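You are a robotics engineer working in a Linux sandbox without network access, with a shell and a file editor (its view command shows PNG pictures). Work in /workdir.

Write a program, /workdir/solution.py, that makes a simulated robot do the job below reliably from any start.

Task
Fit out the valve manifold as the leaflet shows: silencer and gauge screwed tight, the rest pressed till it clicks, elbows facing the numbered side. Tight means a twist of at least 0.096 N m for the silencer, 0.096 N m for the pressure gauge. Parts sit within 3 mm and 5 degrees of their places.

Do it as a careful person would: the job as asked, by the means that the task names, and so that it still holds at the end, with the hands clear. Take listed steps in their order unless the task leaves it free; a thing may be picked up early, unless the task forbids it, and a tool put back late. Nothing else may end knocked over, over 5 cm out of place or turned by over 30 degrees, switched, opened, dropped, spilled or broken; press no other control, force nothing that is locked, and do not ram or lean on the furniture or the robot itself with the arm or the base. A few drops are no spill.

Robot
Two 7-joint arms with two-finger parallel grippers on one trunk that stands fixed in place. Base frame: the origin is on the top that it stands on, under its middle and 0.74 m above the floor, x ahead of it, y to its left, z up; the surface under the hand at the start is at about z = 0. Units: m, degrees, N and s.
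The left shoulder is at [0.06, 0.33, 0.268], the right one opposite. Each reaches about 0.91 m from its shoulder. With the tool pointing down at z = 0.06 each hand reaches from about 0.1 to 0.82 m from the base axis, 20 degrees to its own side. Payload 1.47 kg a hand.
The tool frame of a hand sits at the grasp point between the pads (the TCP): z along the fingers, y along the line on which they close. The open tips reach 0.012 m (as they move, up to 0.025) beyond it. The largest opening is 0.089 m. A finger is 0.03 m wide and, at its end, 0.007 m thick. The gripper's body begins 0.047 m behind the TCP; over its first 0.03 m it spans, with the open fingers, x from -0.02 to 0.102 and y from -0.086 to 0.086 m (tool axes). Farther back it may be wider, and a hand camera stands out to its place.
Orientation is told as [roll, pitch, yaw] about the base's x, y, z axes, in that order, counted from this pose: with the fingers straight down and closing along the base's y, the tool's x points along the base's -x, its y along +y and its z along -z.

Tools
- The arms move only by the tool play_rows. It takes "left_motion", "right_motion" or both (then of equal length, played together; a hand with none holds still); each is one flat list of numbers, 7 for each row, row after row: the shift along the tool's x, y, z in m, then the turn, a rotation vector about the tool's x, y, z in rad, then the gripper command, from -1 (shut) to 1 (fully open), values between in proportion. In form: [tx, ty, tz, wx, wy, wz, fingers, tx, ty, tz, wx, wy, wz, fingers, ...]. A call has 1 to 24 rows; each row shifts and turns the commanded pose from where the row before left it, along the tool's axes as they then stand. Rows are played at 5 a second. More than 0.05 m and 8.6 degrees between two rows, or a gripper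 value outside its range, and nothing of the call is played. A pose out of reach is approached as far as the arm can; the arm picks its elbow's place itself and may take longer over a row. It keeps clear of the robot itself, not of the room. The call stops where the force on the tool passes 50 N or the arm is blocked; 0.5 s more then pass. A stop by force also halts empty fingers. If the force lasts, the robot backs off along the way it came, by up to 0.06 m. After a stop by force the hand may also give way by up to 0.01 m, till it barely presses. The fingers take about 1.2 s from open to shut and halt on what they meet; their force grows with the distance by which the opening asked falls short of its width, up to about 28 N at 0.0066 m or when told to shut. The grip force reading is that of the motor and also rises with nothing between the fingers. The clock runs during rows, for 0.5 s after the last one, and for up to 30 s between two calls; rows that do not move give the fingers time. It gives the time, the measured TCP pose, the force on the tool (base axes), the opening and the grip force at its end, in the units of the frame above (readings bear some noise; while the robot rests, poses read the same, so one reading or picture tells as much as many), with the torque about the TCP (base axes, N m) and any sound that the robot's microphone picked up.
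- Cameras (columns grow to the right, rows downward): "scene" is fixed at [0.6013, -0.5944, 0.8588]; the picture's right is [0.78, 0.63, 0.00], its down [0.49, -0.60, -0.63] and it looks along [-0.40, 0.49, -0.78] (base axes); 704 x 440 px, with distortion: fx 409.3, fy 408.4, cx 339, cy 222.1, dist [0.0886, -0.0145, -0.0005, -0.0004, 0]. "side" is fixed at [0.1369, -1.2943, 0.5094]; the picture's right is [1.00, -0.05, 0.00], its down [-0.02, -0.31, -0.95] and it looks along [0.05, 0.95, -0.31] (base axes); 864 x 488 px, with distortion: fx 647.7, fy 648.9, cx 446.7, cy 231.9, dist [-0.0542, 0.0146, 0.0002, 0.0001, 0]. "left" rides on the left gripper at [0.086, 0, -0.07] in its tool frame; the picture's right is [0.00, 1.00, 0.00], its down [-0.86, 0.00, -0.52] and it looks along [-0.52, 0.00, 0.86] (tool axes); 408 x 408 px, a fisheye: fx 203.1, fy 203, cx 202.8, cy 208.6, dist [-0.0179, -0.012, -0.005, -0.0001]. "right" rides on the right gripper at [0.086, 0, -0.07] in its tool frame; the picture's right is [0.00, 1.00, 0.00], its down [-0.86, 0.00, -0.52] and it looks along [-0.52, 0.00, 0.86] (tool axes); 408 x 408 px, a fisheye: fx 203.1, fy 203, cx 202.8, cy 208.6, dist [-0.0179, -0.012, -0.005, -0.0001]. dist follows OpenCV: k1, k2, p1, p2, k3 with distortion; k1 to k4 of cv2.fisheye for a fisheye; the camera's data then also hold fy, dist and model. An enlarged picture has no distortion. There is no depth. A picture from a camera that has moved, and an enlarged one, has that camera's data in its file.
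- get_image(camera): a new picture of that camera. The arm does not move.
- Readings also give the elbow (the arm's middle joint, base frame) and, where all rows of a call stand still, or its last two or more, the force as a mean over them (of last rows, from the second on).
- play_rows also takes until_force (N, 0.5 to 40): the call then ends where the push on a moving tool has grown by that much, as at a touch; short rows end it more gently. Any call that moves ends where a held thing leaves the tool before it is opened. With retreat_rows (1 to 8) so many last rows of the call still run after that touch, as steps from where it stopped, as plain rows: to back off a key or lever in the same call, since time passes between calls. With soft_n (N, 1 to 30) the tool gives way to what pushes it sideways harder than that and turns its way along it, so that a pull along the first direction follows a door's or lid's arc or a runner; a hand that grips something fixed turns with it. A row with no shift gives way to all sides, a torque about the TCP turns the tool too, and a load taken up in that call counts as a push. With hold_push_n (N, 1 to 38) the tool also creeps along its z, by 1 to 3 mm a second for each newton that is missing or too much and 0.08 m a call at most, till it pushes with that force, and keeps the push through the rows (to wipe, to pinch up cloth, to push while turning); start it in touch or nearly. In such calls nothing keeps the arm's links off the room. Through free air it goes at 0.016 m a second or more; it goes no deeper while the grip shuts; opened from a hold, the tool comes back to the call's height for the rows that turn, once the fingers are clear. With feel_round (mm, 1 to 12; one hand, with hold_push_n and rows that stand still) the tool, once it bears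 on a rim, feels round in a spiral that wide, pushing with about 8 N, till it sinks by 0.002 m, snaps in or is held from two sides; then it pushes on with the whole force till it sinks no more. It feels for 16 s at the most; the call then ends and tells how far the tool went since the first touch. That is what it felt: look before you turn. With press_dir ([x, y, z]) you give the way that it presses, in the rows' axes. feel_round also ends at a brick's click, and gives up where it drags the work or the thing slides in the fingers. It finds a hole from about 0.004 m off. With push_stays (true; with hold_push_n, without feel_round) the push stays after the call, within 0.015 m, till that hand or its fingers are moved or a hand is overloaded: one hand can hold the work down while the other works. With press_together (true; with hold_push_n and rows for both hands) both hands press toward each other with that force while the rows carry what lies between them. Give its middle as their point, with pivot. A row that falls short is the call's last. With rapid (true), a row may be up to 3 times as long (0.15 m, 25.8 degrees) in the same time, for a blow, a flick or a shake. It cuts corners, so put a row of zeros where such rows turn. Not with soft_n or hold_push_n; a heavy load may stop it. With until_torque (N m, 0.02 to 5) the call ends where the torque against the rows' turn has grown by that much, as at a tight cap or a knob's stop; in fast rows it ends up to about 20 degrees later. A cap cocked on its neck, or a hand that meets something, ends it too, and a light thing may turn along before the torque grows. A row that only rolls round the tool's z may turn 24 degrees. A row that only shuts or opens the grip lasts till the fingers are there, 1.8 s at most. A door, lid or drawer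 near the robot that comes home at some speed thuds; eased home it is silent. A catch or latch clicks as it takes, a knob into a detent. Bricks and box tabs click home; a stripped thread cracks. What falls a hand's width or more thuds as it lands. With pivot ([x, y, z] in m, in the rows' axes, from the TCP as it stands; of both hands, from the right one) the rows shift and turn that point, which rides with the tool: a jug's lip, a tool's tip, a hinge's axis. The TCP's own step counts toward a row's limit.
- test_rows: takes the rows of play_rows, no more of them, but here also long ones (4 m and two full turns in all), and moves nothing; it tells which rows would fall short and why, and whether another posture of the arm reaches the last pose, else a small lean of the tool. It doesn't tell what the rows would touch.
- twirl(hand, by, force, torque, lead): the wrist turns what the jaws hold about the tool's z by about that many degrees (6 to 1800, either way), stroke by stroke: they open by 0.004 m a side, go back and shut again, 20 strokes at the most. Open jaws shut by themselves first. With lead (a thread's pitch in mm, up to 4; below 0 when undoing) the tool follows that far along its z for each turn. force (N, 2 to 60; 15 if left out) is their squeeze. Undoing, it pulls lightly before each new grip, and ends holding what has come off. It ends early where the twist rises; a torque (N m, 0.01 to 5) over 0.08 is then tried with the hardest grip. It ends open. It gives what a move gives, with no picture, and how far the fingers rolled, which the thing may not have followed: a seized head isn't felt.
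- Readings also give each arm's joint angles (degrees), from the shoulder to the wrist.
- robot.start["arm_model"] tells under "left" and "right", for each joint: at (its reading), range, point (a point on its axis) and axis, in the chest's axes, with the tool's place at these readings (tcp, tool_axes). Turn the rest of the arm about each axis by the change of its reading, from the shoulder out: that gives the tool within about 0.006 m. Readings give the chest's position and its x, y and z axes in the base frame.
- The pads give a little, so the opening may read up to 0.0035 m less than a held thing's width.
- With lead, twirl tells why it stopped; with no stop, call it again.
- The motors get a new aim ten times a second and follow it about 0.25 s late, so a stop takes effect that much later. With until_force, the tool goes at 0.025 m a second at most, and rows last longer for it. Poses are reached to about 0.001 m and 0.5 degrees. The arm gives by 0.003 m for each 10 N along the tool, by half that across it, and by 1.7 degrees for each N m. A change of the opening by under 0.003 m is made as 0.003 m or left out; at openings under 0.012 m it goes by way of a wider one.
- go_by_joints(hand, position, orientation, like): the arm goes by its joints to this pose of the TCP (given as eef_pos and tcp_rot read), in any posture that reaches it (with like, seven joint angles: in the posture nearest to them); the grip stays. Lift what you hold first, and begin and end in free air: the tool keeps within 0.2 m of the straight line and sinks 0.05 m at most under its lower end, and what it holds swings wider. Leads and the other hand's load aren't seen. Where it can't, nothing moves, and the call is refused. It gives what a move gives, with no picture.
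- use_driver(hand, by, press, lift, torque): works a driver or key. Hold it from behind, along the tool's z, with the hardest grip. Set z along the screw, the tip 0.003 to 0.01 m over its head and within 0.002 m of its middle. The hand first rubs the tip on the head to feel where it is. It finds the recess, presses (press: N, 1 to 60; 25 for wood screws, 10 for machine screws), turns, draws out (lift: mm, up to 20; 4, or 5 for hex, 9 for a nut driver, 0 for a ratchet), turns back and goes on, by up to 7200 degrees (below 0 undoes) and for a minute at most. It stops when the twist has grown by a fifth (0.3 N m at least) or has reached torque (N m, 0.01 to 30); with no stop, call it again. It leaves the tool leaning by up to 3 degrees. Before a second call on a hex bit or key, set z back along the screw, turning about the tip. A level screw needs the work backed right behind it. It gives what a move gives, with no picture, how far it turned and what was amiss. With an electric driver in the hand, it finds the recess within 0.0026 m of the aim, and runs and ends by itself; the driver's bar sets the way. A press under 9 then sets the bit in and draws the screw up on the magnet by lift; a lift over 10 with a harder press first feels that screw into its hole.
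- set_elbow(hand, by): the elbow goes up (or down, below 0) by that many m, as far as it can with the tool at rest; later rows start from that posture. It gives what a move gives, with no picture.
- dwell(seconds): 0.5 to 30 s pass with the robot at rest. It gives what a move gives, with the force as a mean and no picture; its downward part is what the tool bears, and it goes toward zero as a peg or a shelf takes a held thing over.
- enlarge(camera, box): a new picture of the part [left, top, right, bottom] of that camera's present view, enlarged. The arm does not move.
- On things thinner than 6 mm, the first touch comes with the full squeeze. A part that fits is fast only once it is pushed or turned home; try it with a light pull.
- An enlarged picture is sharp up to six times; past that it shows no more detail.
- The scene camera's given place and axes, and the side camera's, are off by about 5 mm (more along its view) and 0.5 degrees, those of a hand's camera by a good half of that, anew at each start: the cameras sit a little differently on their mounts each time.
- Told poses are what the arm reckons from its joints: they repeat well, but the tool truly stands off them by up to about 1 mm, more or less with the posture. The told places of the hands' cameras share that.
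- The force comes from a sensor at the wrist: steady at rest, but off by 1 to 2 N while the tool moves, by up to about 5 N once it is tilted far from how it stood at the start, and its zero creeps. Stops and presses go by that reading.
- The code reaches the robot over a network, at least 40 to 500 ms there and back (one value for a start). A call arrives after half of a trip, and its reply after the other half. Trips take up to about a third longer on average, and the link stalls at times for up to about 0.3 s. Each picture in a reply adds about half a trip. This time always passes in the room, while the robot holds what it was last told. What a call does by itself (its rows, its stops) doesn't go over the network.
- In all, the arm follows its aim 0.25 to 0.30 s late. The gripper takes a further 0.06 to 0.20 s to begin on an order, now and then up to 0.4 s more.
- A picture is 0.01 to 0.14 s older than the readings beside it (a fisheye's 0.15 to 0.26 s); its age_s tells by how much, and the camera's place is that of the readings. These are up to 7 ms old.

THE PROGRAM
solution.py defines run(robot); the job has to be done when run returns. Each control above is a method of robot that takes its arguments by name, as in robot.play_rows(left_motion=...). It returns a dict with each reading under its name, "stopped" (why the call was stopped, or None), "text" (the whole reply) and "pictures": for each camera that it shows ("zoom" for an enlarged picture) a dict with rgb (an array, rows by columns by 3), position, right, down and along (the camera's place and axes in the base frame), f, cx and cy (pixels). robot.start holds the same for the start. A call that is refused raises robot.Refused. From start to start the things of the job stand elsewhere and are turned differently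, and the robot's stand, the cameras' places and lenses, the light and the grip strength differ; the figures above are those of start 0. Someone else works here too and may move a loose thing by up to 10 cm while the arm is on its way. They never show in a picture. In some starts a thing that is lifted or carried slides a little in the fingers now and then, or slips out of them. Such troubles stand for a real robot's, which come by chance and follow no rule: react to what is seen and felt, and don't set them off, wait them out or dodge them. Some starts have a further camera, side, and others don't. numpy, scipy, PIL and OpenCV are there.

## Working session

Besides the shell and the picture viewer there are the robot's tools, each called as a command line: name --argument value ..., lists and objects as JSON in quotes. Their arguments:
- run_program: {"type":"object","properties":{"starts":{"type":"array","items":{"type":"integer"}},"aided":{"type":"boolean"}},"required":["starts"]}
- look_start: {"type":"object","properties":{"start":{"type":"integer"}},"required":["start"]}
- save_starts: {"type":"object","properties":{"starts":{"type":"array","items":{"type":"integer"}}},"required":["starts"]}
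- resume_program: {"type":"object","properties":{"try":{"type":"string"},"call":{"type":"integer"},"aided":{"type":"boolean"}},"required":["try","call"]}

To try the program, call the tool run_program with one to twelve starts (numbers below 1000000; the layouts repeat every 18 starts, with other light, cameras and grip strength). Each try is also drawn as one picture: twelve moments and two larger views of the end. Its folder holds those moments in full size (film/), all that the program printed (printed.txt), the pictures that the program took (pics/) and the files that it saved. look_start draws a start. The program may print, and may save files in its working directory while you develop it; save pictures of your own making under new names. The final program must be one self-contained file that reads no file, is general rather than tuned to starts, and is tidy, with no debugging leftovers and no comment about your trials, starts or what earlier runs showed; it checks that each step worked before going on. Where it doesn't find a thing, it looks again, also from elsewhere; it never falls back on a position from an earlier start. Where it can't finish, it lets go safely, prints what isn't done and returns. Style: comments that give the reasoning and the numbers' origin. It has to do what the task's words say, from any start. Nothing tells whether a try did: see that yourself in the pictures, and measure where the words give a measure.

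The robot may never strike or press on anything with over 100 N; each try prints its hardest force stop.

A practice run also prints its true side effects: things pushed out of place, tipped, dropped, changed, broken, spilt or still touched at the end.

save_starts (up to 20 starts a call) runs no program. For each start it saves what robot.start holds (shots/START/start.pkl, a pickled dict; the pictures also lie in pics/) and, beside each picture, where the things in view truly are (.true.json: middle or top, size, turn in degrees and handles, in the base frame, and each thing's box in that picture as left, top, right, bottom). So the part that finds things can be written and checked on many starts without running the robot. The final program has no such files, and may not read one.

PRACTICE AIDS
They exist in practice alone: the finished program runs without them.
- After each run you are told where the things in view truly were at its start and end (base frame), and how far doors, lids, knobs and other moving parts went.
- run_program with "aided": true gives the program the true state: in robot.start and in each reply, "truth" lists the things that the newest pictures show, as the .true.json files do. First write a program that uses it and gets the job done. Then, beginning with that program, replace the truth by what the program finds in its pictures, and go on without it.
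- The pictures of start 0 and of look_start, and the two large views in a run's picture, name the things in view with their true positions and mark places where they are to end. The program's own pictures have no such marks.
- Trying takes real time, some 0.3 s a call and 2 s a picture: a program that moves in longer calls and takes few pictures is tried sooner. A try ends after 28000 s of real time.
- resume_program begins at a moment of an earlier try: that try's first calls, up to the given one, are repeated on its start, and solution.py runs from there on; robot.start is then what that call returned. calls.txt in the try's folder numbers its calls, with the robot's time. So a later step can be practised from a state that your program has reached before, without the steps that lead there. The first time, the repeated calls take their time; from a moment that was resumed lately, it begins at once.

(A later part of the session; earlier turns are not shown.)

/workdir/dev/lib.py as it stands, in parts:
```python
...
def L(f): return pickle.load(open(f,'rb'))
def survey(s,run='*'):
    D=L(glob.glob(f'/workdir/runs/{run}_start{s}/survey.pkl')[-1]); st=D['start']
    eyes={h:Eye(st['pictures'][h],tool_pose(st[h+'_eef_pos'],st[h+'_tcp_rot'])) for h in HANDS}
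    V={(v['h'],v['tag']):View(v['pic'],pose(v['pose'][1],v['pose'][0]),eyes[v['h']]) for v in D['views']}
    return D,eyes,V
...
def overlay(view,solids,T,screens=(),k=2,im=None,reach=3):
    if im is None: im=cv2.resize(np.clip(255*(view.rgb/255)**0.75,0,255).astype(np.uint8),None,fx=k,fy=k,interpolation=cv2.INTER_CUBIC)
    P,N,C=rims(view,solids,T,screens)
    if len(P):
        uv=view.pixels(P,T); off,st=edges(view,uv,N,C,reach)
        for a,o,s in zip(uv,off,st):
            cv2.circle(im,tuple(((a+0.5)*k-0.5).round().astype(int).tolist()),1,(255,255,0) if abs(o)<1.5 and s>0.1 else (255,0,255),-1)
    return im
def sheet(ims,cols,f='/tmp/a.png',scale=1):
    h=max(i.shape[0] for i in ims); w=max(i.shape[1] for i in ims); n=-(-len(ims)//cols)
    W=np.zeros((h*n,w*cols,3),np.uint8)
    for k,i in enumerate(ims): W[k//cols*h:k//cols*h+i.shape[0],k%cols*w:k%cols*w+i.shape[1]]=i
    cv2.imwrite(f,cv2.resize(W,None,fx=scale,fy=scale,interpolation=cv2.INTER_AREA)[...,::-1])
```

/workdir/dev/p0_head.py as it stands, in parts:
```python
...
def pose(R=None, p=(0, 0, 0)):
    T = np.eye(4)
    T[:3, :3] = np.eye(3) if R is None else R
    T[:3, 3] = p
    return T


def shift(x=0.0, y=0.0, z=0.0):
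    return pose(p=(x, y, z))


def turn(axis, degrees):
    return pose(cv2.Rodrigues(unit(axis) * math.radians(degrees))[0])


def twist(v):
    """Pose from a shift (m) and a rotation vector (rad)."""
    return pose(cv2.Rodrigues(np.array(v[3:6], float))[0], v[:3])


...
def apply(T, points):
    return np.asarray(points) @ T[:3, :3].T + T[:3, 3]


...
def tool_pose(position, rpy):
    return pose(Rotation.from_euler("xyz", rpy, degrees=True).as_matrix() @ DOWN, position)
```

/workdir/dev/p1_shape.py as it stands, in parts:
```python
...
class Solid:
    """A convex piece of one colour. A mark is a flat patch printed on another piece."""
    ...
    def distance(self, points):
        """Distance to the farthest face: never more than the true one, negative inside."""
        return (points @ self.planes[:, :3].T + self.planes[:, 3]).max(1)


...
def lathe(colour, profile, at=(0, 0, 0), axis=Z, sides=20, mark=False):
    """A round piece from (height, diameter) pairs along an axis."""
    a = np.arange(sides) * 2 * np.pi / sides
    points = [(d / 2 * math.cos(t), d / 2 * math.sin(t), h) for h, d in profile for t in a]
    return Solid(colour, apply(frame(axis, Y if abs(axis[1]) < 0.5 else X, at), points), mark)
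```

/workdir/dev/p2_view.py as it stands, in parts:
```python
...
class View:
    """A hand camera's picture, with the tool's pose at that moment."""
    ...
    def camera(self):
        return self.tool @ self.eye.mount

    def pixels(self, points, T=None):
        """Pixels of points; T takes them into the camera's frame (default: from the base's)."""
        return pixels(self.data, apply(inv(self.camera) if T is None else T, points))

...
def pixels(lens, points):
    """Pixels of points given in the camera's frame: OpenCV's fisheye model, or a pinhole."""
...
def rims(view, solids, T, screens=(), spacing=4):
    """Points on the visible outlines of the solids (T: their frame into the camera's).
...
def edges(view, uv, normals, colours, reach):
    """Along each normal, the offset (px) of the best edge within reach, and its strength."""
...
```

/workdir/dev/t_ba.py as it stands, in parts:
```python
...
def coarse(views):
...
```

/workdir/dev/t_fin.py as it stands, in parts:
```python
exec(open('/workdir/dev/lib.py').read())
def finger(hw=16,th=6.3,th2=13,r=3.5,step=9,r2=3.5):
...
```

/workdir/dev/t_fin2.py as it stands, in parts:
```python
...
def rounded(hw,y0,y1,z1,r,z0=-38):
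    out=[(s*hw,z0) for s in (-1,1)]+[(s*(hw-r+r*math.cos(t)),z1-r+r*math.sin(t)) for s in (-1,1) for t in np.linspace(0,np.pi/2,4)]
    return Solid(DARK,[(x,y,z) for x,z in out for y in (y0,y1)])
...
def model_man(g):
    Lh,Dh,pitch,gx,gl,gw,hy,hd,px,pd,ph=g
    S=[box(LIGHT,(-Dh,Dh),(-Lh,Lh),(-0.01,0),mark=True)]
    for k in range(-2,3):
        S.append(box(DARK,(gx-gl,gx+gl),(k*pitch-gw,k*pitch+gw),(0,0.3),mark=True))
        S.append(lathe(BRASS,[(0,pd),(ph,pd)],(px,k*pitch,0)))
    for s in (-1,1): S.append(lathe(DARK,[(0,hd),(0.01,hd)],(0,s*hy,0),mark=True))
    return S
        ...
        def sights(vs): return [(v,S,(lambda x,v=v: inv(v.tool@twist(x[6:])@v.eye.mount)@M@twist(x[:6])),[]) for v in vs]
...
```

View /tmp/a.png

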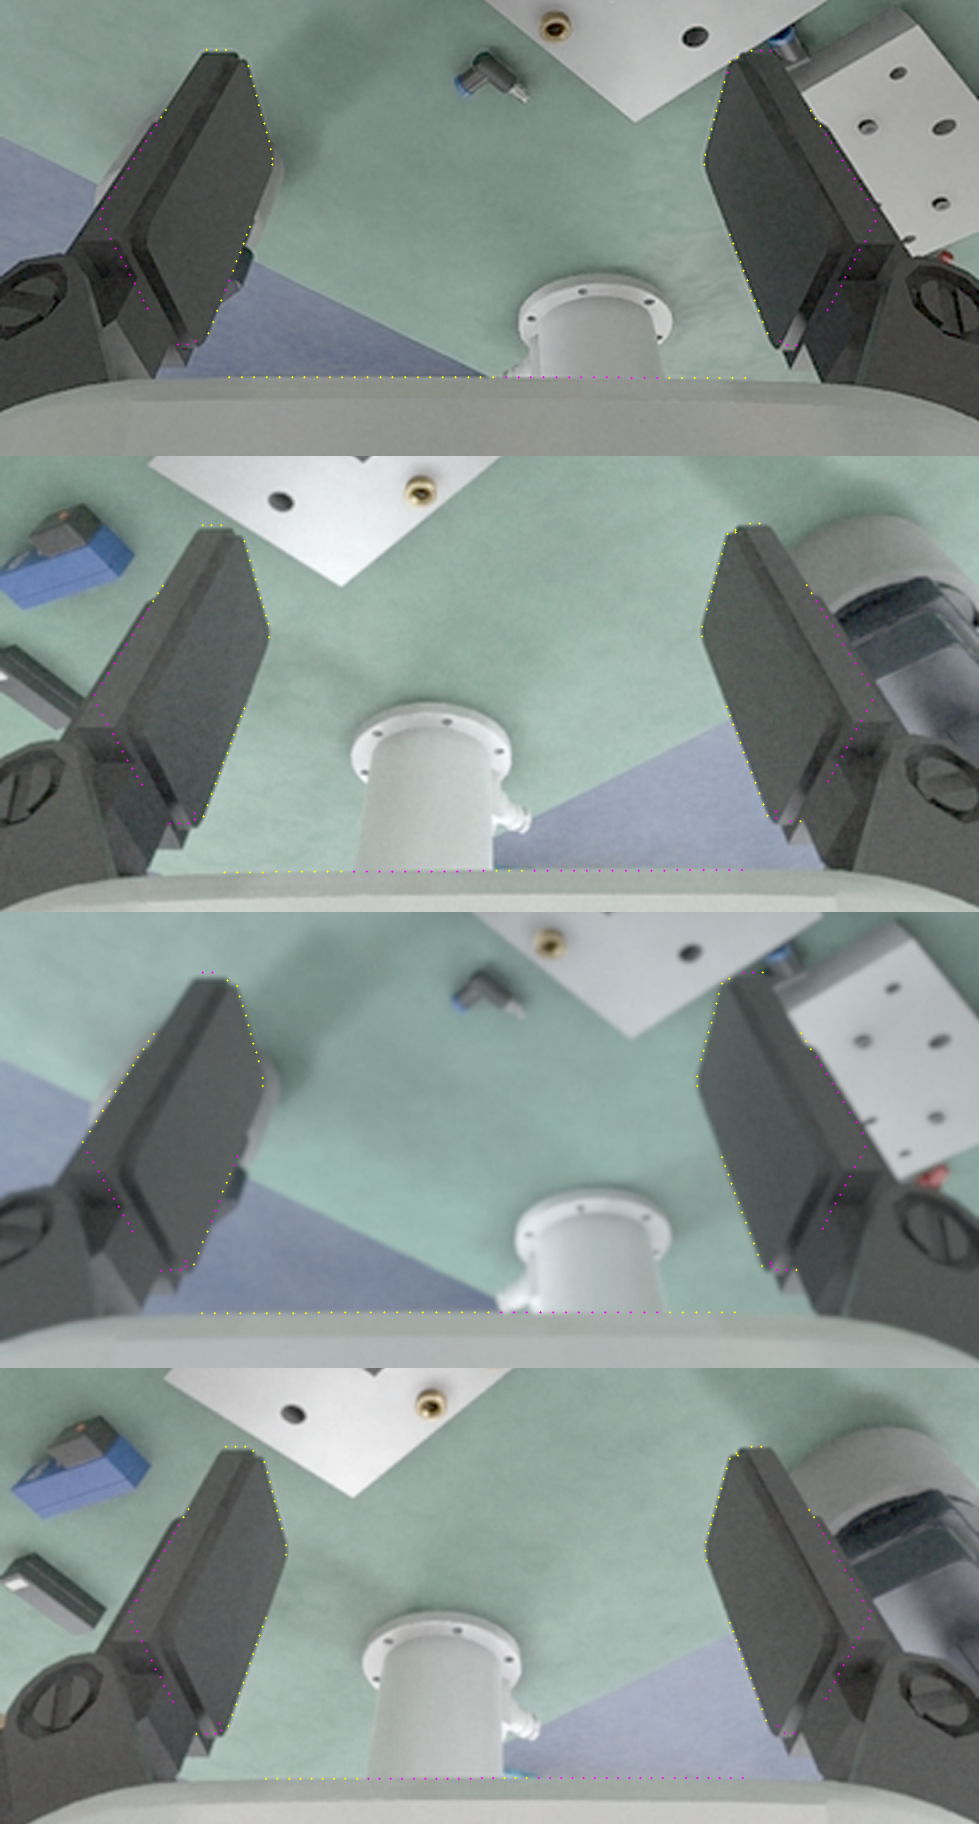

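```bash
cd /workdir; cat > dev/shapefit.py <<'E'
exec(open('/workdir/dev/lib.py').read())
from scipy.optimize import least_squares
def shapefit(sights,x0,sigma,reaches=(4,3,2,2),verbose=True):
    """sights: (view, build(x)->solids, place(x)->T cam)"""
    x0=np.array(x0,float); sigma=np.array(sigma,float); x=x0.copy()
    for reach in reaches:
        meas=[]
        for view,build,place in sights:
            S=build(x); T=place(x); m=[]
            P,N,C=rims(view,S,T)
            uv=view.pixels(P,T); off,st=edges(view,uv,N,C,reach)
            own=np.argmin([np.abs(s.distance(P))+(s.colour!=C)*1 for s in S],0)
            meas.append((uv+off[:,None]*N,N,own,np.clip(st/0.15-0.3,0,1)))
        def res(z):
            xx=x0+z*sigma; out=[]
            for (view,build,place),(q,N,own,w) in zip(sights,meas):
                S=build(xx); T=place(xx); r=np.zeros(len(q))
                for k in np.unique(own):
                    uv=view.pixels(S[k].points,T); h=ConvexHull(uv).equations; i=own==k
                    r[i]=(q[i]@h[:,:2].T+h[:,2]).max(1)
                r=np.sign(r)*np.sqrt(np.log1p((r/0.6)**2))*0.6
                out.append(r*np.sqrt(w))
            return np.r_[np.concatenate(out),z]
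        o=least_squares(res,(x-x0)/sigma,diff_step=None,max_nfev=8,jac='2-point',x_scale=1.0,method='trf') if False else None
        z=(x-x0)/sigma
        for it in range(3):
            r=res(z); J=np.stack([(res(z+d)-r)/0.01 for d in np.eye(len(z))*0.01],1)
            z=z-np.linalg.solve(J.T@J,J.T@r)
        x=x0+z*sigma
    sd=np.sqrt(np.diag(np.linalg.inv(J.T@J)))*sigma
    if verbose: print('rms',np.sqrt(np.mean(r[:-len(z)]**2)).round(3),len(r))
    return x,sd
E
cat > dev/t_fin3.py <<'E'
exec(open('/workdir/dev/t_fin2.py').read().split("if __name__")[0])
exec(open('/workdir/dev/shapefit.py').read())
import functools
@functools.lru_cache(400)
def hand(g,w):
    ph,pz,pr,pt,hw,tz,r,th,bx,bz,dw,th2,z2=g
    F=[rounded(ph,0,pt+0.5,pz,pr,-37),rounded(hw,pt,th,tz,r,-37),rounded(hw,pt,th2,z2,0.5,-37)]
    out=[]
    for s in (1,-1):
        T=turn(Z,90-90*s)@shift(0,w/2+dw*MM,0.012)
        out+=[Solid(DARK,apply(T,f.points)/MM) for f in F]
    out.append(box(LIGHT,(bx-20,bx),(-24,24),(bz-30,bz)))
    return out
man=functools.lru_cache(400)(model_man)
g0=[15,-1,3,2,16,0,3.5,6.3,25,-47,0.,7.3,-10]; sg=[.5,.5,1,.3,.5,.5,1,.5,1,1,.5,.5,2]
sm=[.3,1,.3,1,1,1,1,1,1,1,1]
x0=g0+gm; sig=sg+sm; sights=[]; n=len(g0); m=len(gm); idx=[]
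for s in (45,63):
    D,eyes,V=survey(s)
    for h in HANDS:
        M=coarse([V[h,'mid%d'%k] for k in range(3)])
        vs=[V[h,t] for t in ('zoom0','zoom1','zoom2')]
        S=model_man(gm); sp=[.01,.01,.0005,.002,.002,.03]+[.004]*3+[.005]*3
        x,sh=fit([(v,S,(lambda x,v=v: inv(v.tool@twist(x[6:])@v.eye.mount)@M@twist(x[:6])),[]) for v in vs],sp,[6,4,3,2,2])
        k=len(x0); x[2]=0; x0=x0+list(x); sig=sig+sp; idx.append((s,h,k,eyes[h],M))
        for v in vs: sights.append((v,lambda x:man(tuple(x[n:n+m])),lambda x,v=v,k=k,M=M:inv(v.tool@twist(x[k+6:k+12])@v.eye.mount)@M@twist(x[k:k+6])))
        v=V[h,'fingers']
        sights.append((v,lambda x:hand(tuple(x[:n]),0.0888),lambda x,v=v,k=k:inv(twist(x[k+6:k+12])@v.eye.mount)))
x,sd=shapefit(sights,x0,sig,(4,2))
print('hand',x[:n].round(2),sd[:n].round(2)); print('man',x[n:n+m].round(2),sd[n:n+m].round(2))
for s,h,k,e,M in idx:
    print(s,h,((twist(x[k+6:k+12])@e.mount)[:3,3]*1000).round(2),np.degrees(x[k+9:k+12]).round(2),((M@twist(x[k:k+6]))[:3,3]*1000).round(1),np.degrees(x[k+3:k+6]).round(2))
    v=[q for q in sights if q[0].eye is e][-1][0]
    H=hand(tuple(x[:n]),0.0888); y,sh=fit([(v,H,lambda x: inv(twist(x)@e.mount),[])],[.004]*3+[.005]*3,[14,10,6,3,2,2])
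    print('   fingers only',((twist(y)@e.mount)[:3,3]*1000).round(2),np.degrees(y[3:]).round(2),round(sh,2))
E
time python3 dev/t_fin3.py
```

```text
Traceback (most recent call last):
  File "/workdir/dev/t_fin3.py", line 1, in <module>
    exec(open('/workdir/dev/t_fin2.py').read().split("if __name__")[0])
    ~~~~^^^^^^^^^^^^^^^^^^^^^^^^^^^^^^^^^^^^^^^^^^^^^^^^^^^^^^^^^^^^^^^
  File "<string>", line 1
    exec(open('/workdir/dev/t_ba.py').read().split("
                                                   ^
SyntaxError: unterminated string literal (detected at line 1)

real	0m0.052s
user	0m0.045s
sys	0m0.004s
```

```bash
cd /workdir; sed -i '1s/.*/exec(open("\/workdir\/dev\/t_fin2.py").read().split("\\nif __name__")[0])/' dev/t_fin3.py; time python3 dev/t_fin3.py
```

```text
rms 0.281 4524
hand [ 1.461e+01 -9.500e-01  2.730e+00  1.520e+00  1.605e+01 -4.000e-02
  3.890e+00  6.370e+00  2.466e+01 -4.653e+01 -2.200e-01  7.610e+00
 -9.160e+00] [0.23 0.22 0.61 0.17 0.23 0.36 0.69 0.4  0.89 0.38 0.13 0.21 0.47]
man [174.64  59.99  44.89  20.05  34.6    9.2  147.64  12.7  -43.1   13.44
   4.89] [0.18 0.08 0.05 0.09 0.08 0.04 0.19 0.18 0.14 0.21 0.47]
45 left [ 83.67   0.74 -72.85] [ 0.31 -0.1   0.14] [300.   29.7  31.6] [-0.04 -0.08  0.13]
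   fingers only [ 83.64   0.17 -72.92] [ 0.07 -0.07 -0.01] 0.59
45 right [ 8.603e+01  3.000e-02 -7.115e+01] [-0.5   0.08 -0.04] [299.5  29.1  31.2] [-0.15 -0.04  0.09]
   fingers only [ 86.1    0.65 -71.03] [-0.19  0.    0.1 ] 0.52
63 left [ 85.39   2.01 -71.74] [ 0.16 -0.15  0.31] [300.2  30.1  31.7] [ 0.03 -0.02  0.09]
   fingers only [ 85.24   1.3  -71.93] [-0.06  0.03  0.07] 0.59
63 right [ 90.06  -0.83 -73.01] [ 0.17 -0.05  0.31] [300.6  28.9  32. ] [-0.2  -0.1   0.47]
   fingers only [ 89.94  -1.52 -72.99] [ 0.01 -0.04  0.06] 0.52
real	0m8.051s
user	0m8.460s
sys	0m0.322s
```

```bash
cd /workdir; cat > dev/t_parts.py <<'E'
exec(open("/workdir/dev/t_fin3.py").read().split("man=functools")[0])
np.set_printoptions(suppress=True,linewidth=150)
G=(14.6,-0.95,2.7,1.5,16.05,0,3.9,6.4,24.7,-46.5,-0.2,7.6,-9.2)
st=L('shots/1/start.pkl'); eyes={}; told={}
for h in HANDS:
    tool=tool_pose(st[h+'_eef_pos'],st[h+'_tcp_rot']); e=eyes[h]=Eye(st['pictures'][h],tool); told[h]=e.mount.copy()
    vs=[View(st['pictures'][h],tool,e)]
    if h=='right': vs+=[View(L('runs/003_start1/manz.pkl'),tool,e),View(L('runs/004_start1/m2.pkl'),tool,e)]
    else: vs+=[View(L('runs/004_start1/%s.pkl'%n),tool,e) for n in ('l2','l3','l4','l8')][:0]
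    y,sh=fit([(v,hand(G,0.0888),lambda x: inv(twist(x)@e.mount),[]) for v in vs],[.004]*3+[.005]*3,[10,6,3,2,2])
    e.mount=twist(y)@e.mount; print(h,(e.mount[:3,3]*1000).round(2),sh)
def view(n,h):
    p=L('runs/004_start1/%s.pkl'%n); cam=pose(Rotation.from_matrix(np.stack([p[k] for k in ('right','down','along')],1)).as_matrix(),p['position'])
    return View(p,cam@inv(told[h]),eyes[h])
def lying(x,y,z,yaw,flip): return shift(x,y,z)@turn(Z,yaw)@turn(X,90*flip)
def valve(g,c):
    hl,hw,H,c0,c1,cw,ch=g
    return [box(c,(-hl,hl),(-hw,hw),(0,H)),box(DARK,(c0,c1),(-cw,cw),(H,ch))]
def elbow(g):
    sd,sl,bd,top,td,tz,bz,brd,bl,cd,cl=g
    return [lathe(LIGHT,[(0,sd-1),(0.6,sd),(sl,sd)]),lathe(DARK,[(sl,bd),(tz,bd),(top,td)]),
            lathe(DARK,[(0,brd),(bl,brd)],(0,0,bz),-X),lathe(BLUE,[(bl,cd),(cl,cd)],(0,0,bz),-X)]
def stopper(g):
    sd,sl,hd,top,ch=g
    return [lathe(RED,[(0,sd-1),(0.6,sd),(sl,sd)]),lathe(RED,[(sl,hd-2*ch),(sl+ch,hd),(top-ch,hd),(top,hd-2*ch)])]
def silencer(g):
    td,tl,af,hl,bd,bm,top,ed=g
    return [lathe(BRASS,[(0,td-1.5),(1,td),(tl,td)]),lathe(BRASS,[(tl,af/0.866),(hl,af/0.866)],sides=6),lathe(BRASS,[(hl,bd),(bm,bd),(top,ed)])]
def plate(g):
    hl,hw,H,lx,ll,lw=g
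    return [box(DARK,(-hl,hl),(-hw,hw),(0,H)),box(LIGHT,(lx-ll,lx+ll),(-lw,lw),(H,H+0.1),mark=True)]
def gauge(g):
    d,z0,H,dd=g
    return [lathe(DARK,[(z0,d),(H,d)],sides=32),lathe(LIGHT,[(H,dd),(H+0.1,dd)],sides=32,mark=True)]
def best(v,S,cands,sig):
    out=[]
    for T in cands:
        pl=lambda x,T=T: inv(v.camera)@shift(*T[:3,3])@twist(x)@pose(T[:3,:3])
        x,sh=fit([(v,S,pl,[])],sig,[25,15,8,4,2]); out.append((sh,v.camera@pl(x)))
    return max(out,key=lambda o:o[0])
ims=[]
def do(name,build,g,sg,items,zsig=0.0005):
    build=functools.lru_cache(200)(build); x0=list(g); sig=list(sg); sights=[]; n=len(g)
    for v,cands,args in items:
        sh,T=best(v,build(tuple(g),*args),cands,[.005,.005,1e-5,1e-4,1e-4,.1]); k=len(x0); x0+=[0]*6; sig+=[.003,.003,zsig,.02,.02,.03]
        sights.append((v,lambda x,args=args:build(tuple(x[:n]),*args),lambda x,v=v,T=T,k=k:inv(v.camera)@shift(*T[:3,3])@twist(x[k:k+6])@pose(T[:3,:3])))
    x,sd=shapefit(sights,x0,sig,(6,4,2,2)); print(name,x[:n].round(2),sd[:n].round(2))
    for v,b,pl in sights:
        T=v.camera@pl(x); print('   ',(T[:3,3]*1000).round(1),T[:3,2].round(3)); ims.append(overlay(v,b(x),pl(x),k=1))
def cands(c,size,yaws,flips=(1,-1),off=0): return [lying(*c,yaw,f)@shift(off,0,-size/2) for yaw in yaws for f in flips]
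Y4=lambda y:[y+90*k for k in range(4)]
if __name__=='__main__':
  do('valve',valve,[36,10,28,8,35,9.5,46],[.3,.1,1,2,2,.5,1],[(view('v0','left'),cands((.433,.263,.01),.046,range(0,360,15)),(BLUE,)),(view('v1','left'),cands((.458,.126,.01),.046,range(0,360,15)),(GREEN,))])
  do('plate',plate,[36,10,18,27,3.5,7],[.3,.3,.5,2,1,1],[(view('p0','left'),[shift(.457,.458,0)@turn(Z,y) for y in Y4(-76)],())])
  do('elbow',elbow,[8,15.5,13.5,42,7,39,33,13,17.5,14,22],[.5,1,1,1,2,2,1,1,1,1,1],[(view('elb','right'),cands((.171,.076,.007),.042,range(0,360,15),off=.0075),())])
  do('stopper',stopper,[8,16,14,34,1],[.5,1,1,1,1],[(view('sil','right'),cands((.203,.02,.007),.034,range(0,360,15),(1,)),())])
  do('silencer',silencer,[13,8,17,17,16,30,44,12],[.5,1,.5,1,1,5,1,2],[(view('sil','right'),cands((.219,-.021,.0085),.044,range(0,360,15),(1,)),())])
  do('gauge',gauge,[40,18,39,36],[.5,2,.5,1],[(view('gau','right'),[shift(.41,-.131,0)],())])
  sheet(ims,4)
E
time python3 dev/t_parts.py
```

```text
left [ 85.73   0.14 -69.29] 0.4461144506931305
right [ 87.03  -1.65 -71.68] 0.5491389632225037
rms 0.338 482
valve [35.32  9.85 27.34  9.03 35.11  9.61 45.11] [0.08 0.08 0.07 0.13 0.14 0.27 0.14]
    [411.8 269.1  10.4] [ 0.962 -0.274  0.008]
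    [443.5 144.1   9.5] [ 0.672 -0.74  -0.023]
rms 0.342 222
plate [35.39  9.84 17.72 27.21  3.59  7.06] [0.13 0.07 0.48 0.12 0.06 0.09]
    [456.6 458.2  -0.3] [ 0.013 -0.041  0.999]Traceback (most recent call last):
  File "/workdir/dev/t_parts.py", line 55, in <module>
    do('elbow',elbow,[8,15.5,13.5,42,7,39,33,13,17.5,14,22],[.5,1,1,1,2,2,1,1,1,1,1],[(view('elb','right'),cands((.171,.076,.007),.042,range(0,360,15),off=.0075),())])
    ~~^^^^^^^^^^^^^^^^^^^^^^^^^^^^^^^^^^^^^^^^^^^^^^^^^^^^^^^^^^^^^^^^^^^^^^^^^^^^^^^^^^^^^^^^^^^^^^^^^^^^^^^^^^^^^^^^^^^^^^^^^^^^^^^^^^^^^^^^^^^^^^^^^^^^^^^^^^^^^^^^^
  File "/workdir/dev/t_parts.py", line 47, in do
    x,sd=shapefit(sights,x0,sig,(6,4,2,2)); print(name,x[:n].round(2),sd[:n].round(2))
         ~~~~~~~~^^^^^^^^^^^^^^^^^^^^^^^^^
  File "<string>", line 11, in shapefit
  File "sol", line 203, in edges
  File "sol", line 138, in sample
cv2.error: OpenCV(4.12.0) /io/opencv/modules/imgproc/src/imgwarp.cpp:1703: error: (-215:Assertion failed) !_map1.empty() in function 'remap'


real	0m2.957s
user	0m2.952s
sys	0m0.169s
```

View /tmp/a.png

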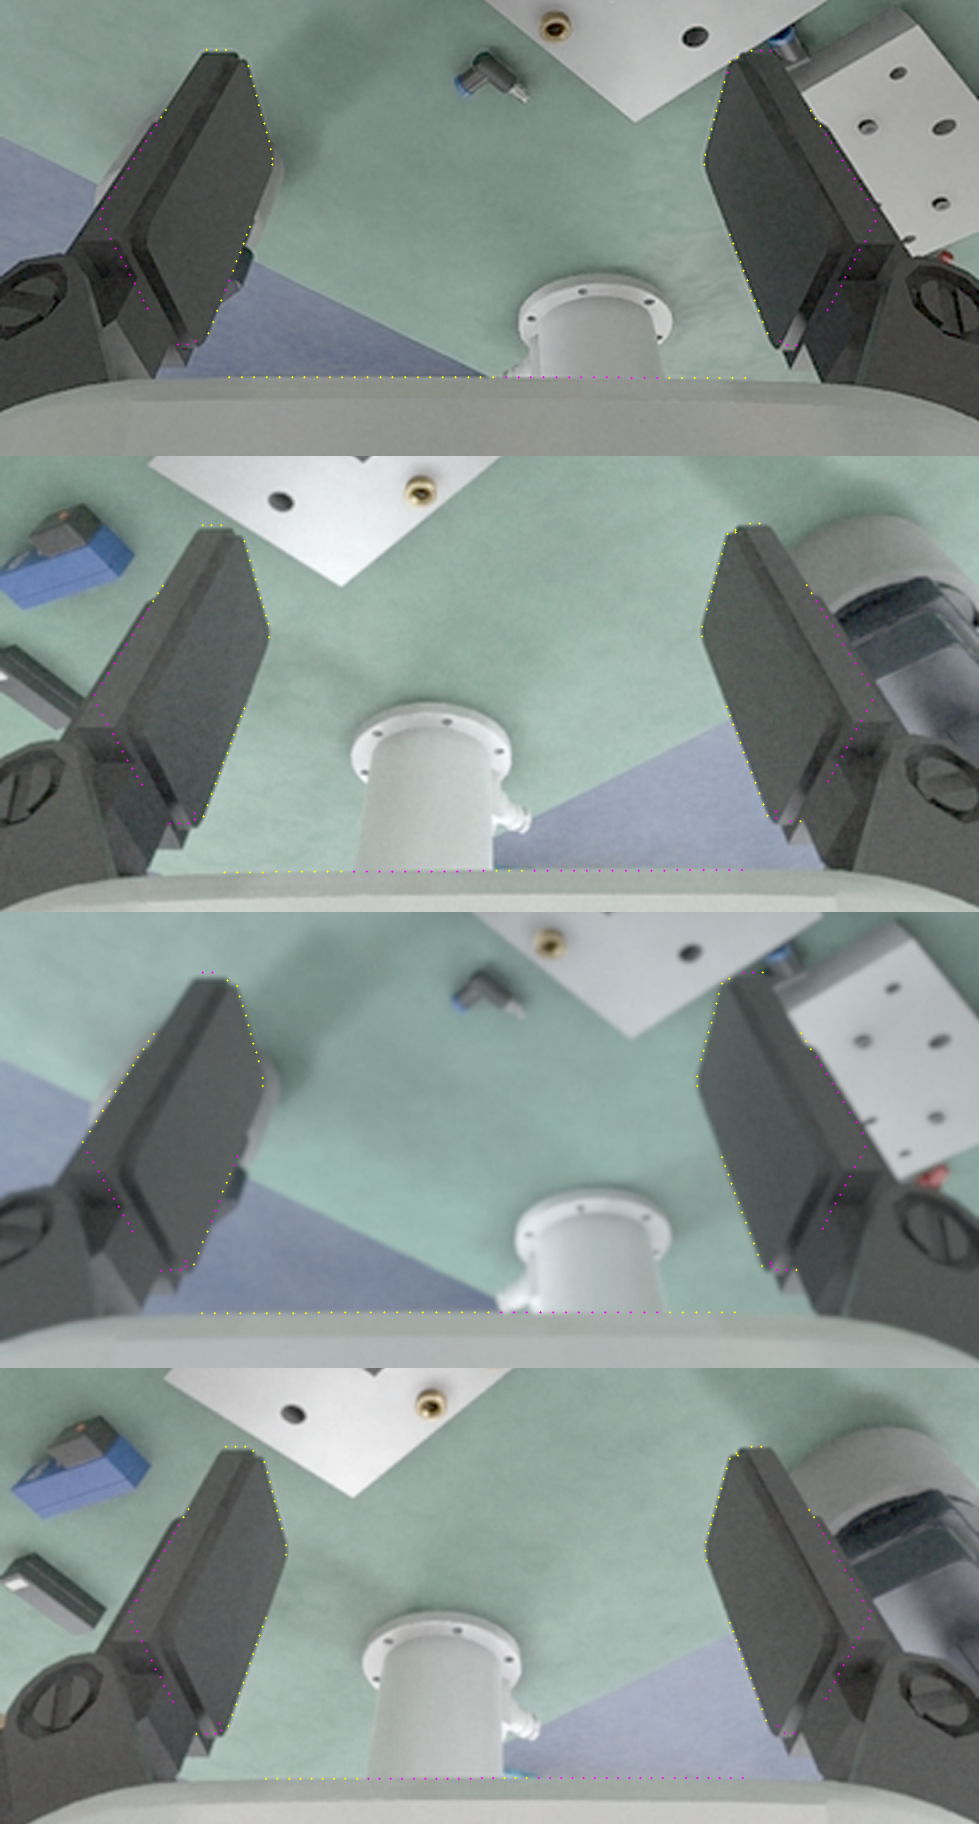

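```bash
cd /workdir; cat > /tmp/t.py <<'E'
exec(open("/workdir/dev/t_parts.py").read().split("\nif __name__")[0])
v=view('elb','right'); c=v.camera; d=c[:3,:3]@[(204-v.data['cx'])/v.data['f'],(204-v.data['cy'])/v.data['f'],1]; p=c[:3,3]-d*c[2,3]/d[2]; print(p)
T=[t['centre'] for t in json.load(open('shots/1/pics/000_scene.true.json'))['things'] if t['name'].startswith('elbow')]
c=min(T,key=lambda t:np.linalg.norm(p-t)); print(c)
do('elbow',elbow,[8,15.5,13.5,42,7,39,33,13,17.5,14,22],[.5,1,1,1,2,2,1,1,1,1,1],[(view('elb','right'),cands(c,.042,range(0,360,15),off=.0075),())],1e-4)
do('stopper',stopper,[8,16,14,34,1],[.5,1,1,1,1],[(view('sil','right'),cands((.203,.02,.007),.034,range(0,360,15),(1,)),())],1e-4)
do('silencer',silencer,[13,8,17,17,16,30,44,12],[.5,1,.5,1,1,5,1,2],[(view('sil','right'),cands((.219,-.021,.0085),.044,range(0,360,15),(1,)),())],1e-4)
do('gauge',gauge,[40,18,39,36],[.5,2,.5,1],[(view('gau','right'),[shift(.41,-.131,0)],())])
def port(g):
    px,pd,ph,bd,gx,gl,gw,p1,d1,h1,p2,d2,h2=g; S=[]
    for k in range(-2,3):
        S+=[lathe(BRASS,[(0,pd),(ph,pd)],(px,45*k,0)),box(DARK,(gx-gl,gx+gl),(k*45-gw,k*45+gw),(0,0.3),mark=True),
            lathe(LIGHT,[(0,d1),(h1-2,d1),(h1,d1-3)],(p1,45*k,0),mark=True),lathe(LIGHT,[(0,d2),(h2-2,d2),(h2,d2-3)],(p2,45*k,0),mark=True)]
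    return S+[box(LIGHT,(-60,60),(-175,175),(-.01,0),mark=True)]
do('port',port,[-45,16,6,8,20,34.6,9.2,-2,10,7,42,6,7],[1,1,2,1,.1,.1,.1,1,1,2,1,1,2],[(view(n,'right'),[shift(.3,.03,.032)],()) for n in ('m0','m1','m3','m4')],.002)
sheet(ims,4)
E
python3 /tmp/t.py
```

```text
left [ 85.73   0.14 -69.29] 0.4461144506931305
right [ 87.03  -1.65 -71.68] 0.5491389632225037
[ 0.45551407 -0.04826339  0.        ]
[0.457, -0.045, 0.007]
rms 0.466 231
elbow [ 7.24 15.82 13.4  41.8   9.53 39.85 33.47 12.53 17.94 14.04 21.85] [0.16 0.17 0.08 0.17 0.5  0.25 0.17 0.09 0.1  0.15 0.11]
    [470.9 -28.1   7. ] [-0.843 -0.538  0.004]
rms 0.371 122
stopper [ 7.75 15.88 14.7  33.78  1.53] [0.07 0.13 0.09 0.1  0.16]
    [215.2  32.3   7. ] [-0.697 -0.717 -0.006]
rms 0.413 149
silencer [12.2   7.72 16.69 16.05 15.94 29.52 43.28 11.83] [0.22 0.15 0.17 0.28 0.1  0.62 0.11 0.18]
    [206.7 -37.9   8.5] [ 0.595  0.804 -0.   ]
rms 0.437 326
gauge [38.72 21.56 40.35 35.61] [0.13 0.46 0.41 0.13]
    [ 412.3 -127.6    1.4] [-0.022 -0.038  0.999]
rms 0.381 1440
port [-44.91  16.05   6.88   8.    20.03  34.84   9.44  -1.84   9.94   8.26  42.34   5.84   8.27] [0.06 0.07 0.11 1.   0.06 0.05 0.02 0.12 0.13 0.17 0.18 0.25 1.02]
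    [299.8  30.   30.7] [-0.003 -0.001  1.   ]
    [299.2  29.3  30.3] [0.001 0.    1.   ]
    [301.3  30.   31.8] [-0.004  0.001  1.   ]
    [299.8  29.4  31.7] [-0.011  0.001  1.   ]
```

View /tmp/a.png

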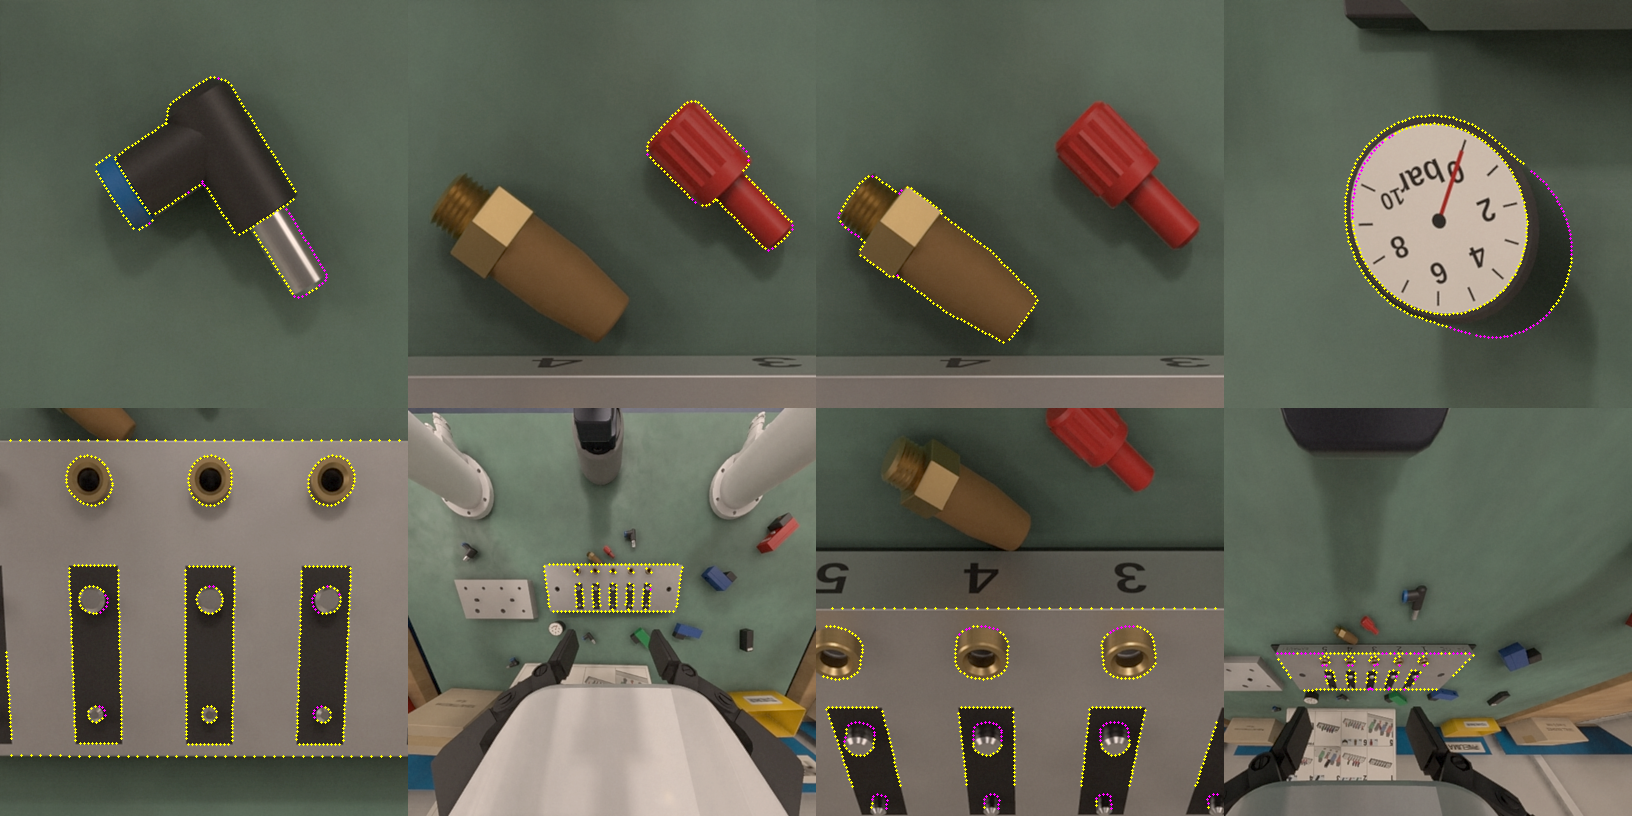

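```bash
cd /workdir; cat > /tmp/t.py <<'E'
exec(open('/workdir/dev/lib.py').read())
np.set_printoptions(suppress=True,linewidth=150,precision=3)
st=L('shots/1/start.pkl'); print([k for k in st]); print(st['text'][:1500])
for h in HANDS:
    m=st['arm_model'][h]; print({k:np.array(v) for k,v in m.items()})
for s in range(18):
    st=L(f'shots/{s}/start.pkl'); print(s,st['chest position'],np.array(st['chest axes'])[0],st['left_eef_pos'],st['right_eef_pos'],st['left_tcp_rot'],np.array(st['arm_model']['left']['point'])[0], list(st['pictures']))
E
python3 /tmp/t.py; cat runs/009_start45/calls.txt | tail -22 | cut -c1-260
```

```text
['stopped', 'text', 't', 'left_eef_pos', 'left_tcp_rot', 'left_contact_force', 'left_torque', 'left_grip_width', 'left_grasp_force', 'left_joint angles', 'left_elbow', 'right_eef_pos', 'right_tcp_rot', 'right_contact_force', 'right_torque', 'right_grip_width', 'right_grasp_force', 'right_joint angles', 'right_elbow', 'chest position', 'chest axes', 'pictures', 'arm_model']
t: 0.0
left_eef_pos: [0.3837, 0.259, 0.3401]
left_tcp_rot: [0.0, 0.0, 0.1]
left_contact_force: [0.0, 0.0, 0.0]
left_torque: [0.0, 0.0, 0.0]
left_grip_width: 0.0887
left_grasp_force: 0.1
left_joint angles: [66.5, -39.3, -37.4, 124.1, -22.6, 89.0, -143.7]
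left_elbow: [0.028, 0.483, 0.5209]
right_eef_pos: [0.4623, -0.0218, 0.3195]
right_tcp_rot: [0.0, 0.0, 0.0]
right_contact_force: [0.0, 0.0, 0.0]
right_torque: [0.0, 0.0, 0.0]
right_grip_width: 0.0887
right_grasp_force: 0.1
right_joint angles: [24.9, 5.5, 13.3, 95.5, -1.3, 79.1, -141.6]
right_elbow: [0.1271, -0.286, 0.555]
chest position: [0.0, 0.0001, 0.268]
chest axes: [[1.0, 0.0004, 0.0], [-0.0004, 1.0, 0.0], [0.0, 0.0, 1.0]]
{'at': array([  66.46,  -39.28,  -37.38,  124.11,  -22.59,   89.02, -143.68]), 'range': array([[-175.,  175.],
       [-116.,  118.],
       [-175.,  175.],
       [  -3.,  181.],
       [-175.,  175.],
       [ -95.,  178.],
       [-175.,  175.]]), 'point': array([[ 0.06 ,  0.33 ,  0.   ],
       [ 0.06 ,  0.33 ,  0.   ],
       [-0.014,  0.5  ,  0.227],
       [ 0.028,  0.483,  0.253],
       [ 0.323,  0.304,  0.319],
       [ 0.323,  0.304,  0.319],
       [ 0.384,  0.259,  0.222]]), 'axis': array([[ 0.   ,  0.   , -1.   ],
       [ 0.917,  0.399,  0.   ],
       [ 0.253, -0.581, -0.774],
       [ 0.541,  0.748, -0.384],
       [-0.806,  0.592,  0.018],
       [ 0.592,  0.806, -0.001],
       [ 0.001,  0.   ,  1.   ]]), 'slides': array([False, False, False, False, False, False, False]), 'tcp': array([0.384, 0.259, 0.072]), 'tool_axes': array([[-1.   , -0.001,  0.001],
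       [-0.001,  1.   , -0.   ],
       [-0.001, -0.   , -1.   ]])}
{'at': array([  24.9 ,    5.53,   13.31,   95.49,   -1.28,   79.13, -141.62]), 'range': array([[-175.,  175.],
       [-116.,  118.],
       [-175.,  175.],
       [  -3.,  181.],
       [-175.,  175.],
       [ -95.,  178.],
       [-175.,  175.]]), 'point': array([[ 0.06 , -0.33 ,  0.   ],
       [ 0.06 , -0.33 ,  0.   ],
       [ 0.086, -0.318,  0.292],
       [ 0.127, -0.286,  0.287],
       [ 0.403, -0.069,  0.298],
       [ 0.403, -0.069,  0.298],
       [ 0.462, -0.022,  0.201]]), 'axis': array([[ 0.   ,  0.   ,  1.   ],
       [-0.421,  0.907,  0.   ],
       [ 0.087,  0.041,  0.995],
       [-0.618,  0.786,  0.022],
       [ 0.77 ,  0.61 , -0.189],
       [-0.621,  0.784,  0.   ],
       [-0.   ,  0.   , -1.   ]]), 'slides': array([False, False, False, False, False, False, False]), 'tcp': array([ 0.462, -0.022,  0.051]), 'tool_axes': array([[-1., -0.,  0.],
       [-0.,  1.,  0.],
       [-0.,  0., -1.]])}
0 [-0.0001, -0.0, 0.2682] [1. 0. 0.] [0.4181, 0.1981, 0.2714] [0.3727, -0.1197, 0.3474] [0.0, 0.1, 0.0] [0.06 0.33 0.  ] ['scene', 'right', 'left', 'side']
1 [0.0, 0.0001, 0.268] [1. 0. 0.] [0.3837, 0.259, 0.3401] [0.4623, -0.0218, 0.3195] [0.0, 0.0, 0.1] [0.06 0.33 0.  ] ['scene', 'right', 'left', 'side']
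2 [0.0, 0.0, 0.268] [1. 0. 0.] [0.418, 0.1986, 0.2604] [0.3822, -0.0846, 0.2936] [-0.1, -0.1, 0.0] [0.06 0.33 0.  ] ['scene', 'right', 'left', 'side']
3 [0.0002, 0.0001, 0.268] [1. 0. 0.] [0.465, 0.2053, 0.2624] [0.4469, -0.1212, 0.255] [0.0, 0.0, 0.1] [0.06 0.33 0.  ] ['scene', 'right', 'left', 'side']
4 [0.0002, -0.0, 0.2678] [1. 0. 0.] [0.4621, 0.0327, 0.2715] [0.3908, -0.2482, 0.2748] [-0.1, -0.1, 0.1] [0.06 0.33 0.  ] ['scene', 'right', 'left', 'side']
5 [0.0002, -0.0002, 0.2679] [1. 0. 0.] [0.3841, 0.3583, 0.2881] [0.4626, -0.0019, 0.2734] [0.0, 0.0, 0.0] [0.06 0.33 0.  ] ['scene', 'right', 'left', 'side']
6 [0.0001, -0.0, 0.268] [1. 0. 0.] [0.4387, 0.1481, 0.2707] [0.3506, -0.1741, 0.3286] [0.0, 0.1, 0.0] [0.06 0.33 0.  ] ['scene', 'right', 'left', 'side']
7 [0.0002, 0.0001, 0.2681] [1. 0. 0.] [0.4181, 0.1986, 0.2797] [0.3744, -0.1151, 0.2973] [0.0, 0.0, 0.0] [0.06 0.33 0.  ] ['scene', 'right', 'left', 'side']
8 [0.0, 0.0, 0.2682] [1. 0. 0.] [0.437, 0.1516, 0.2642] [0.3404, -0.1935, 0.355] [0.0, 0.0, 0.0] [0.06 0.33 0.  ] ['scene', 'right', 'left', 'side']
9 [-0.0, 0.0, 0.2679] [1. 0. 0.] [0.4029, 0.2277, 0.305] [0.3871, -0.0586, 0.3469] [0.3, -0.1, -0.3] [0.06 0.33 0.  ] ['scene', 'right', 'left', 'side']
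10 [-0.0, -0.0, 0.2681] [1. 0. 0.] [0.3855, 0.2557, 0.3235] [0.3878, -0.0565, 0.3024] [0.0, -0.2, 0.0] [0.06 0.33 0.  ] ['scene', 'right', 'left', 'side']
11 [0.0001, 0.0, 0.268] [1. 0. 0.] [0.3907, 0.0295, 0.2865] [0.2151, -0.6997, 0.2809] [0.0, 0.0, 0.0] [0.06 0.33 0.  ] ['scene', 'right', 'left', 'side']
12 [-0.0002, 0.0001, 0.2681] [1. 0. 0.] [0.3756, 0.5165, 0.3466] [0.4625, -0.0004, 0.2711] [0.0, 0.0, 0.0] [0.06 0.33 0.  ] ['scene', 'right', 'left', 'side']
13 [0.0001, -0.0001, 0.2679] [1. 0. 0.] [0.4025, 0.3509, 0.2697] [0.4625, 0.0195, 0.3261] [0.0, 0.1, 0.1] [0.06 0.33 0.  ] ['scene', 'right', 'left', 'side']
14 [0.0002, 0.0, 0.268] [1. 0. 0.] [0.3816, 0.2623, 0.3031] [0.5255, -0.0465, 0.2623] [0.2, -0.1, 0.1] [0.06 0.33 0.  ] ['scene', 'right', 'left', 'side']
15 [-0.0, -0.0003, 0.2681] [1. 0. 0.] [0.3884, -0.0484, 0.3091] [0.0692, -0.7299, 0.36] [0.0, 0.0, -0.1] [0.06 0.33 0.  ] ['scene', 'right', 'left', 'side']
16 [-0.0, 0.0, 0.2678] [1. 0. 0.] [0.4208, 0.1916, 0.3057] [0.4367, -0.1518, 0.2764] [0.1, 0.0, 0.0] [0.06 0.33 0.  ] ['scene', 'right', 'left', 'side']
17 [0.0001, 0.0001, 0.2679] [1. 0. 0.] [0.3772, 0.3983, 0.3083] [0.4619, 0.0248, 0.3403] [-0.1, -0.1, 0.0] [0.06 0.33 0.  ] ['scene', 'right', 'left', 'side']
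19 27.4 s play_rows
20 29.7 s go_by_joints
21 32.7 s go_by_joints
22 32.9 s get_image
23 33.2 s enlarge
24 36.0 s go_by_joints
25 36.3 s get_image
26 36.6 s enlarge
27 39.4 s go_by_joints
28 39.6 s get_image
29 40.0 s enlarge
30 40.3 s enlarge
31 43.0 s go_by_joints
32 44.7 s play_rows
33 46.6 s play_rows
34 47.6 s play_rows
35 48.9 s play_rows
36 52.1 s play_rows
37 53.2 s play_rows
38 54.6 s play_rows
39 57.9 s go_by_joints
40 60.0 s go_by_joints
```

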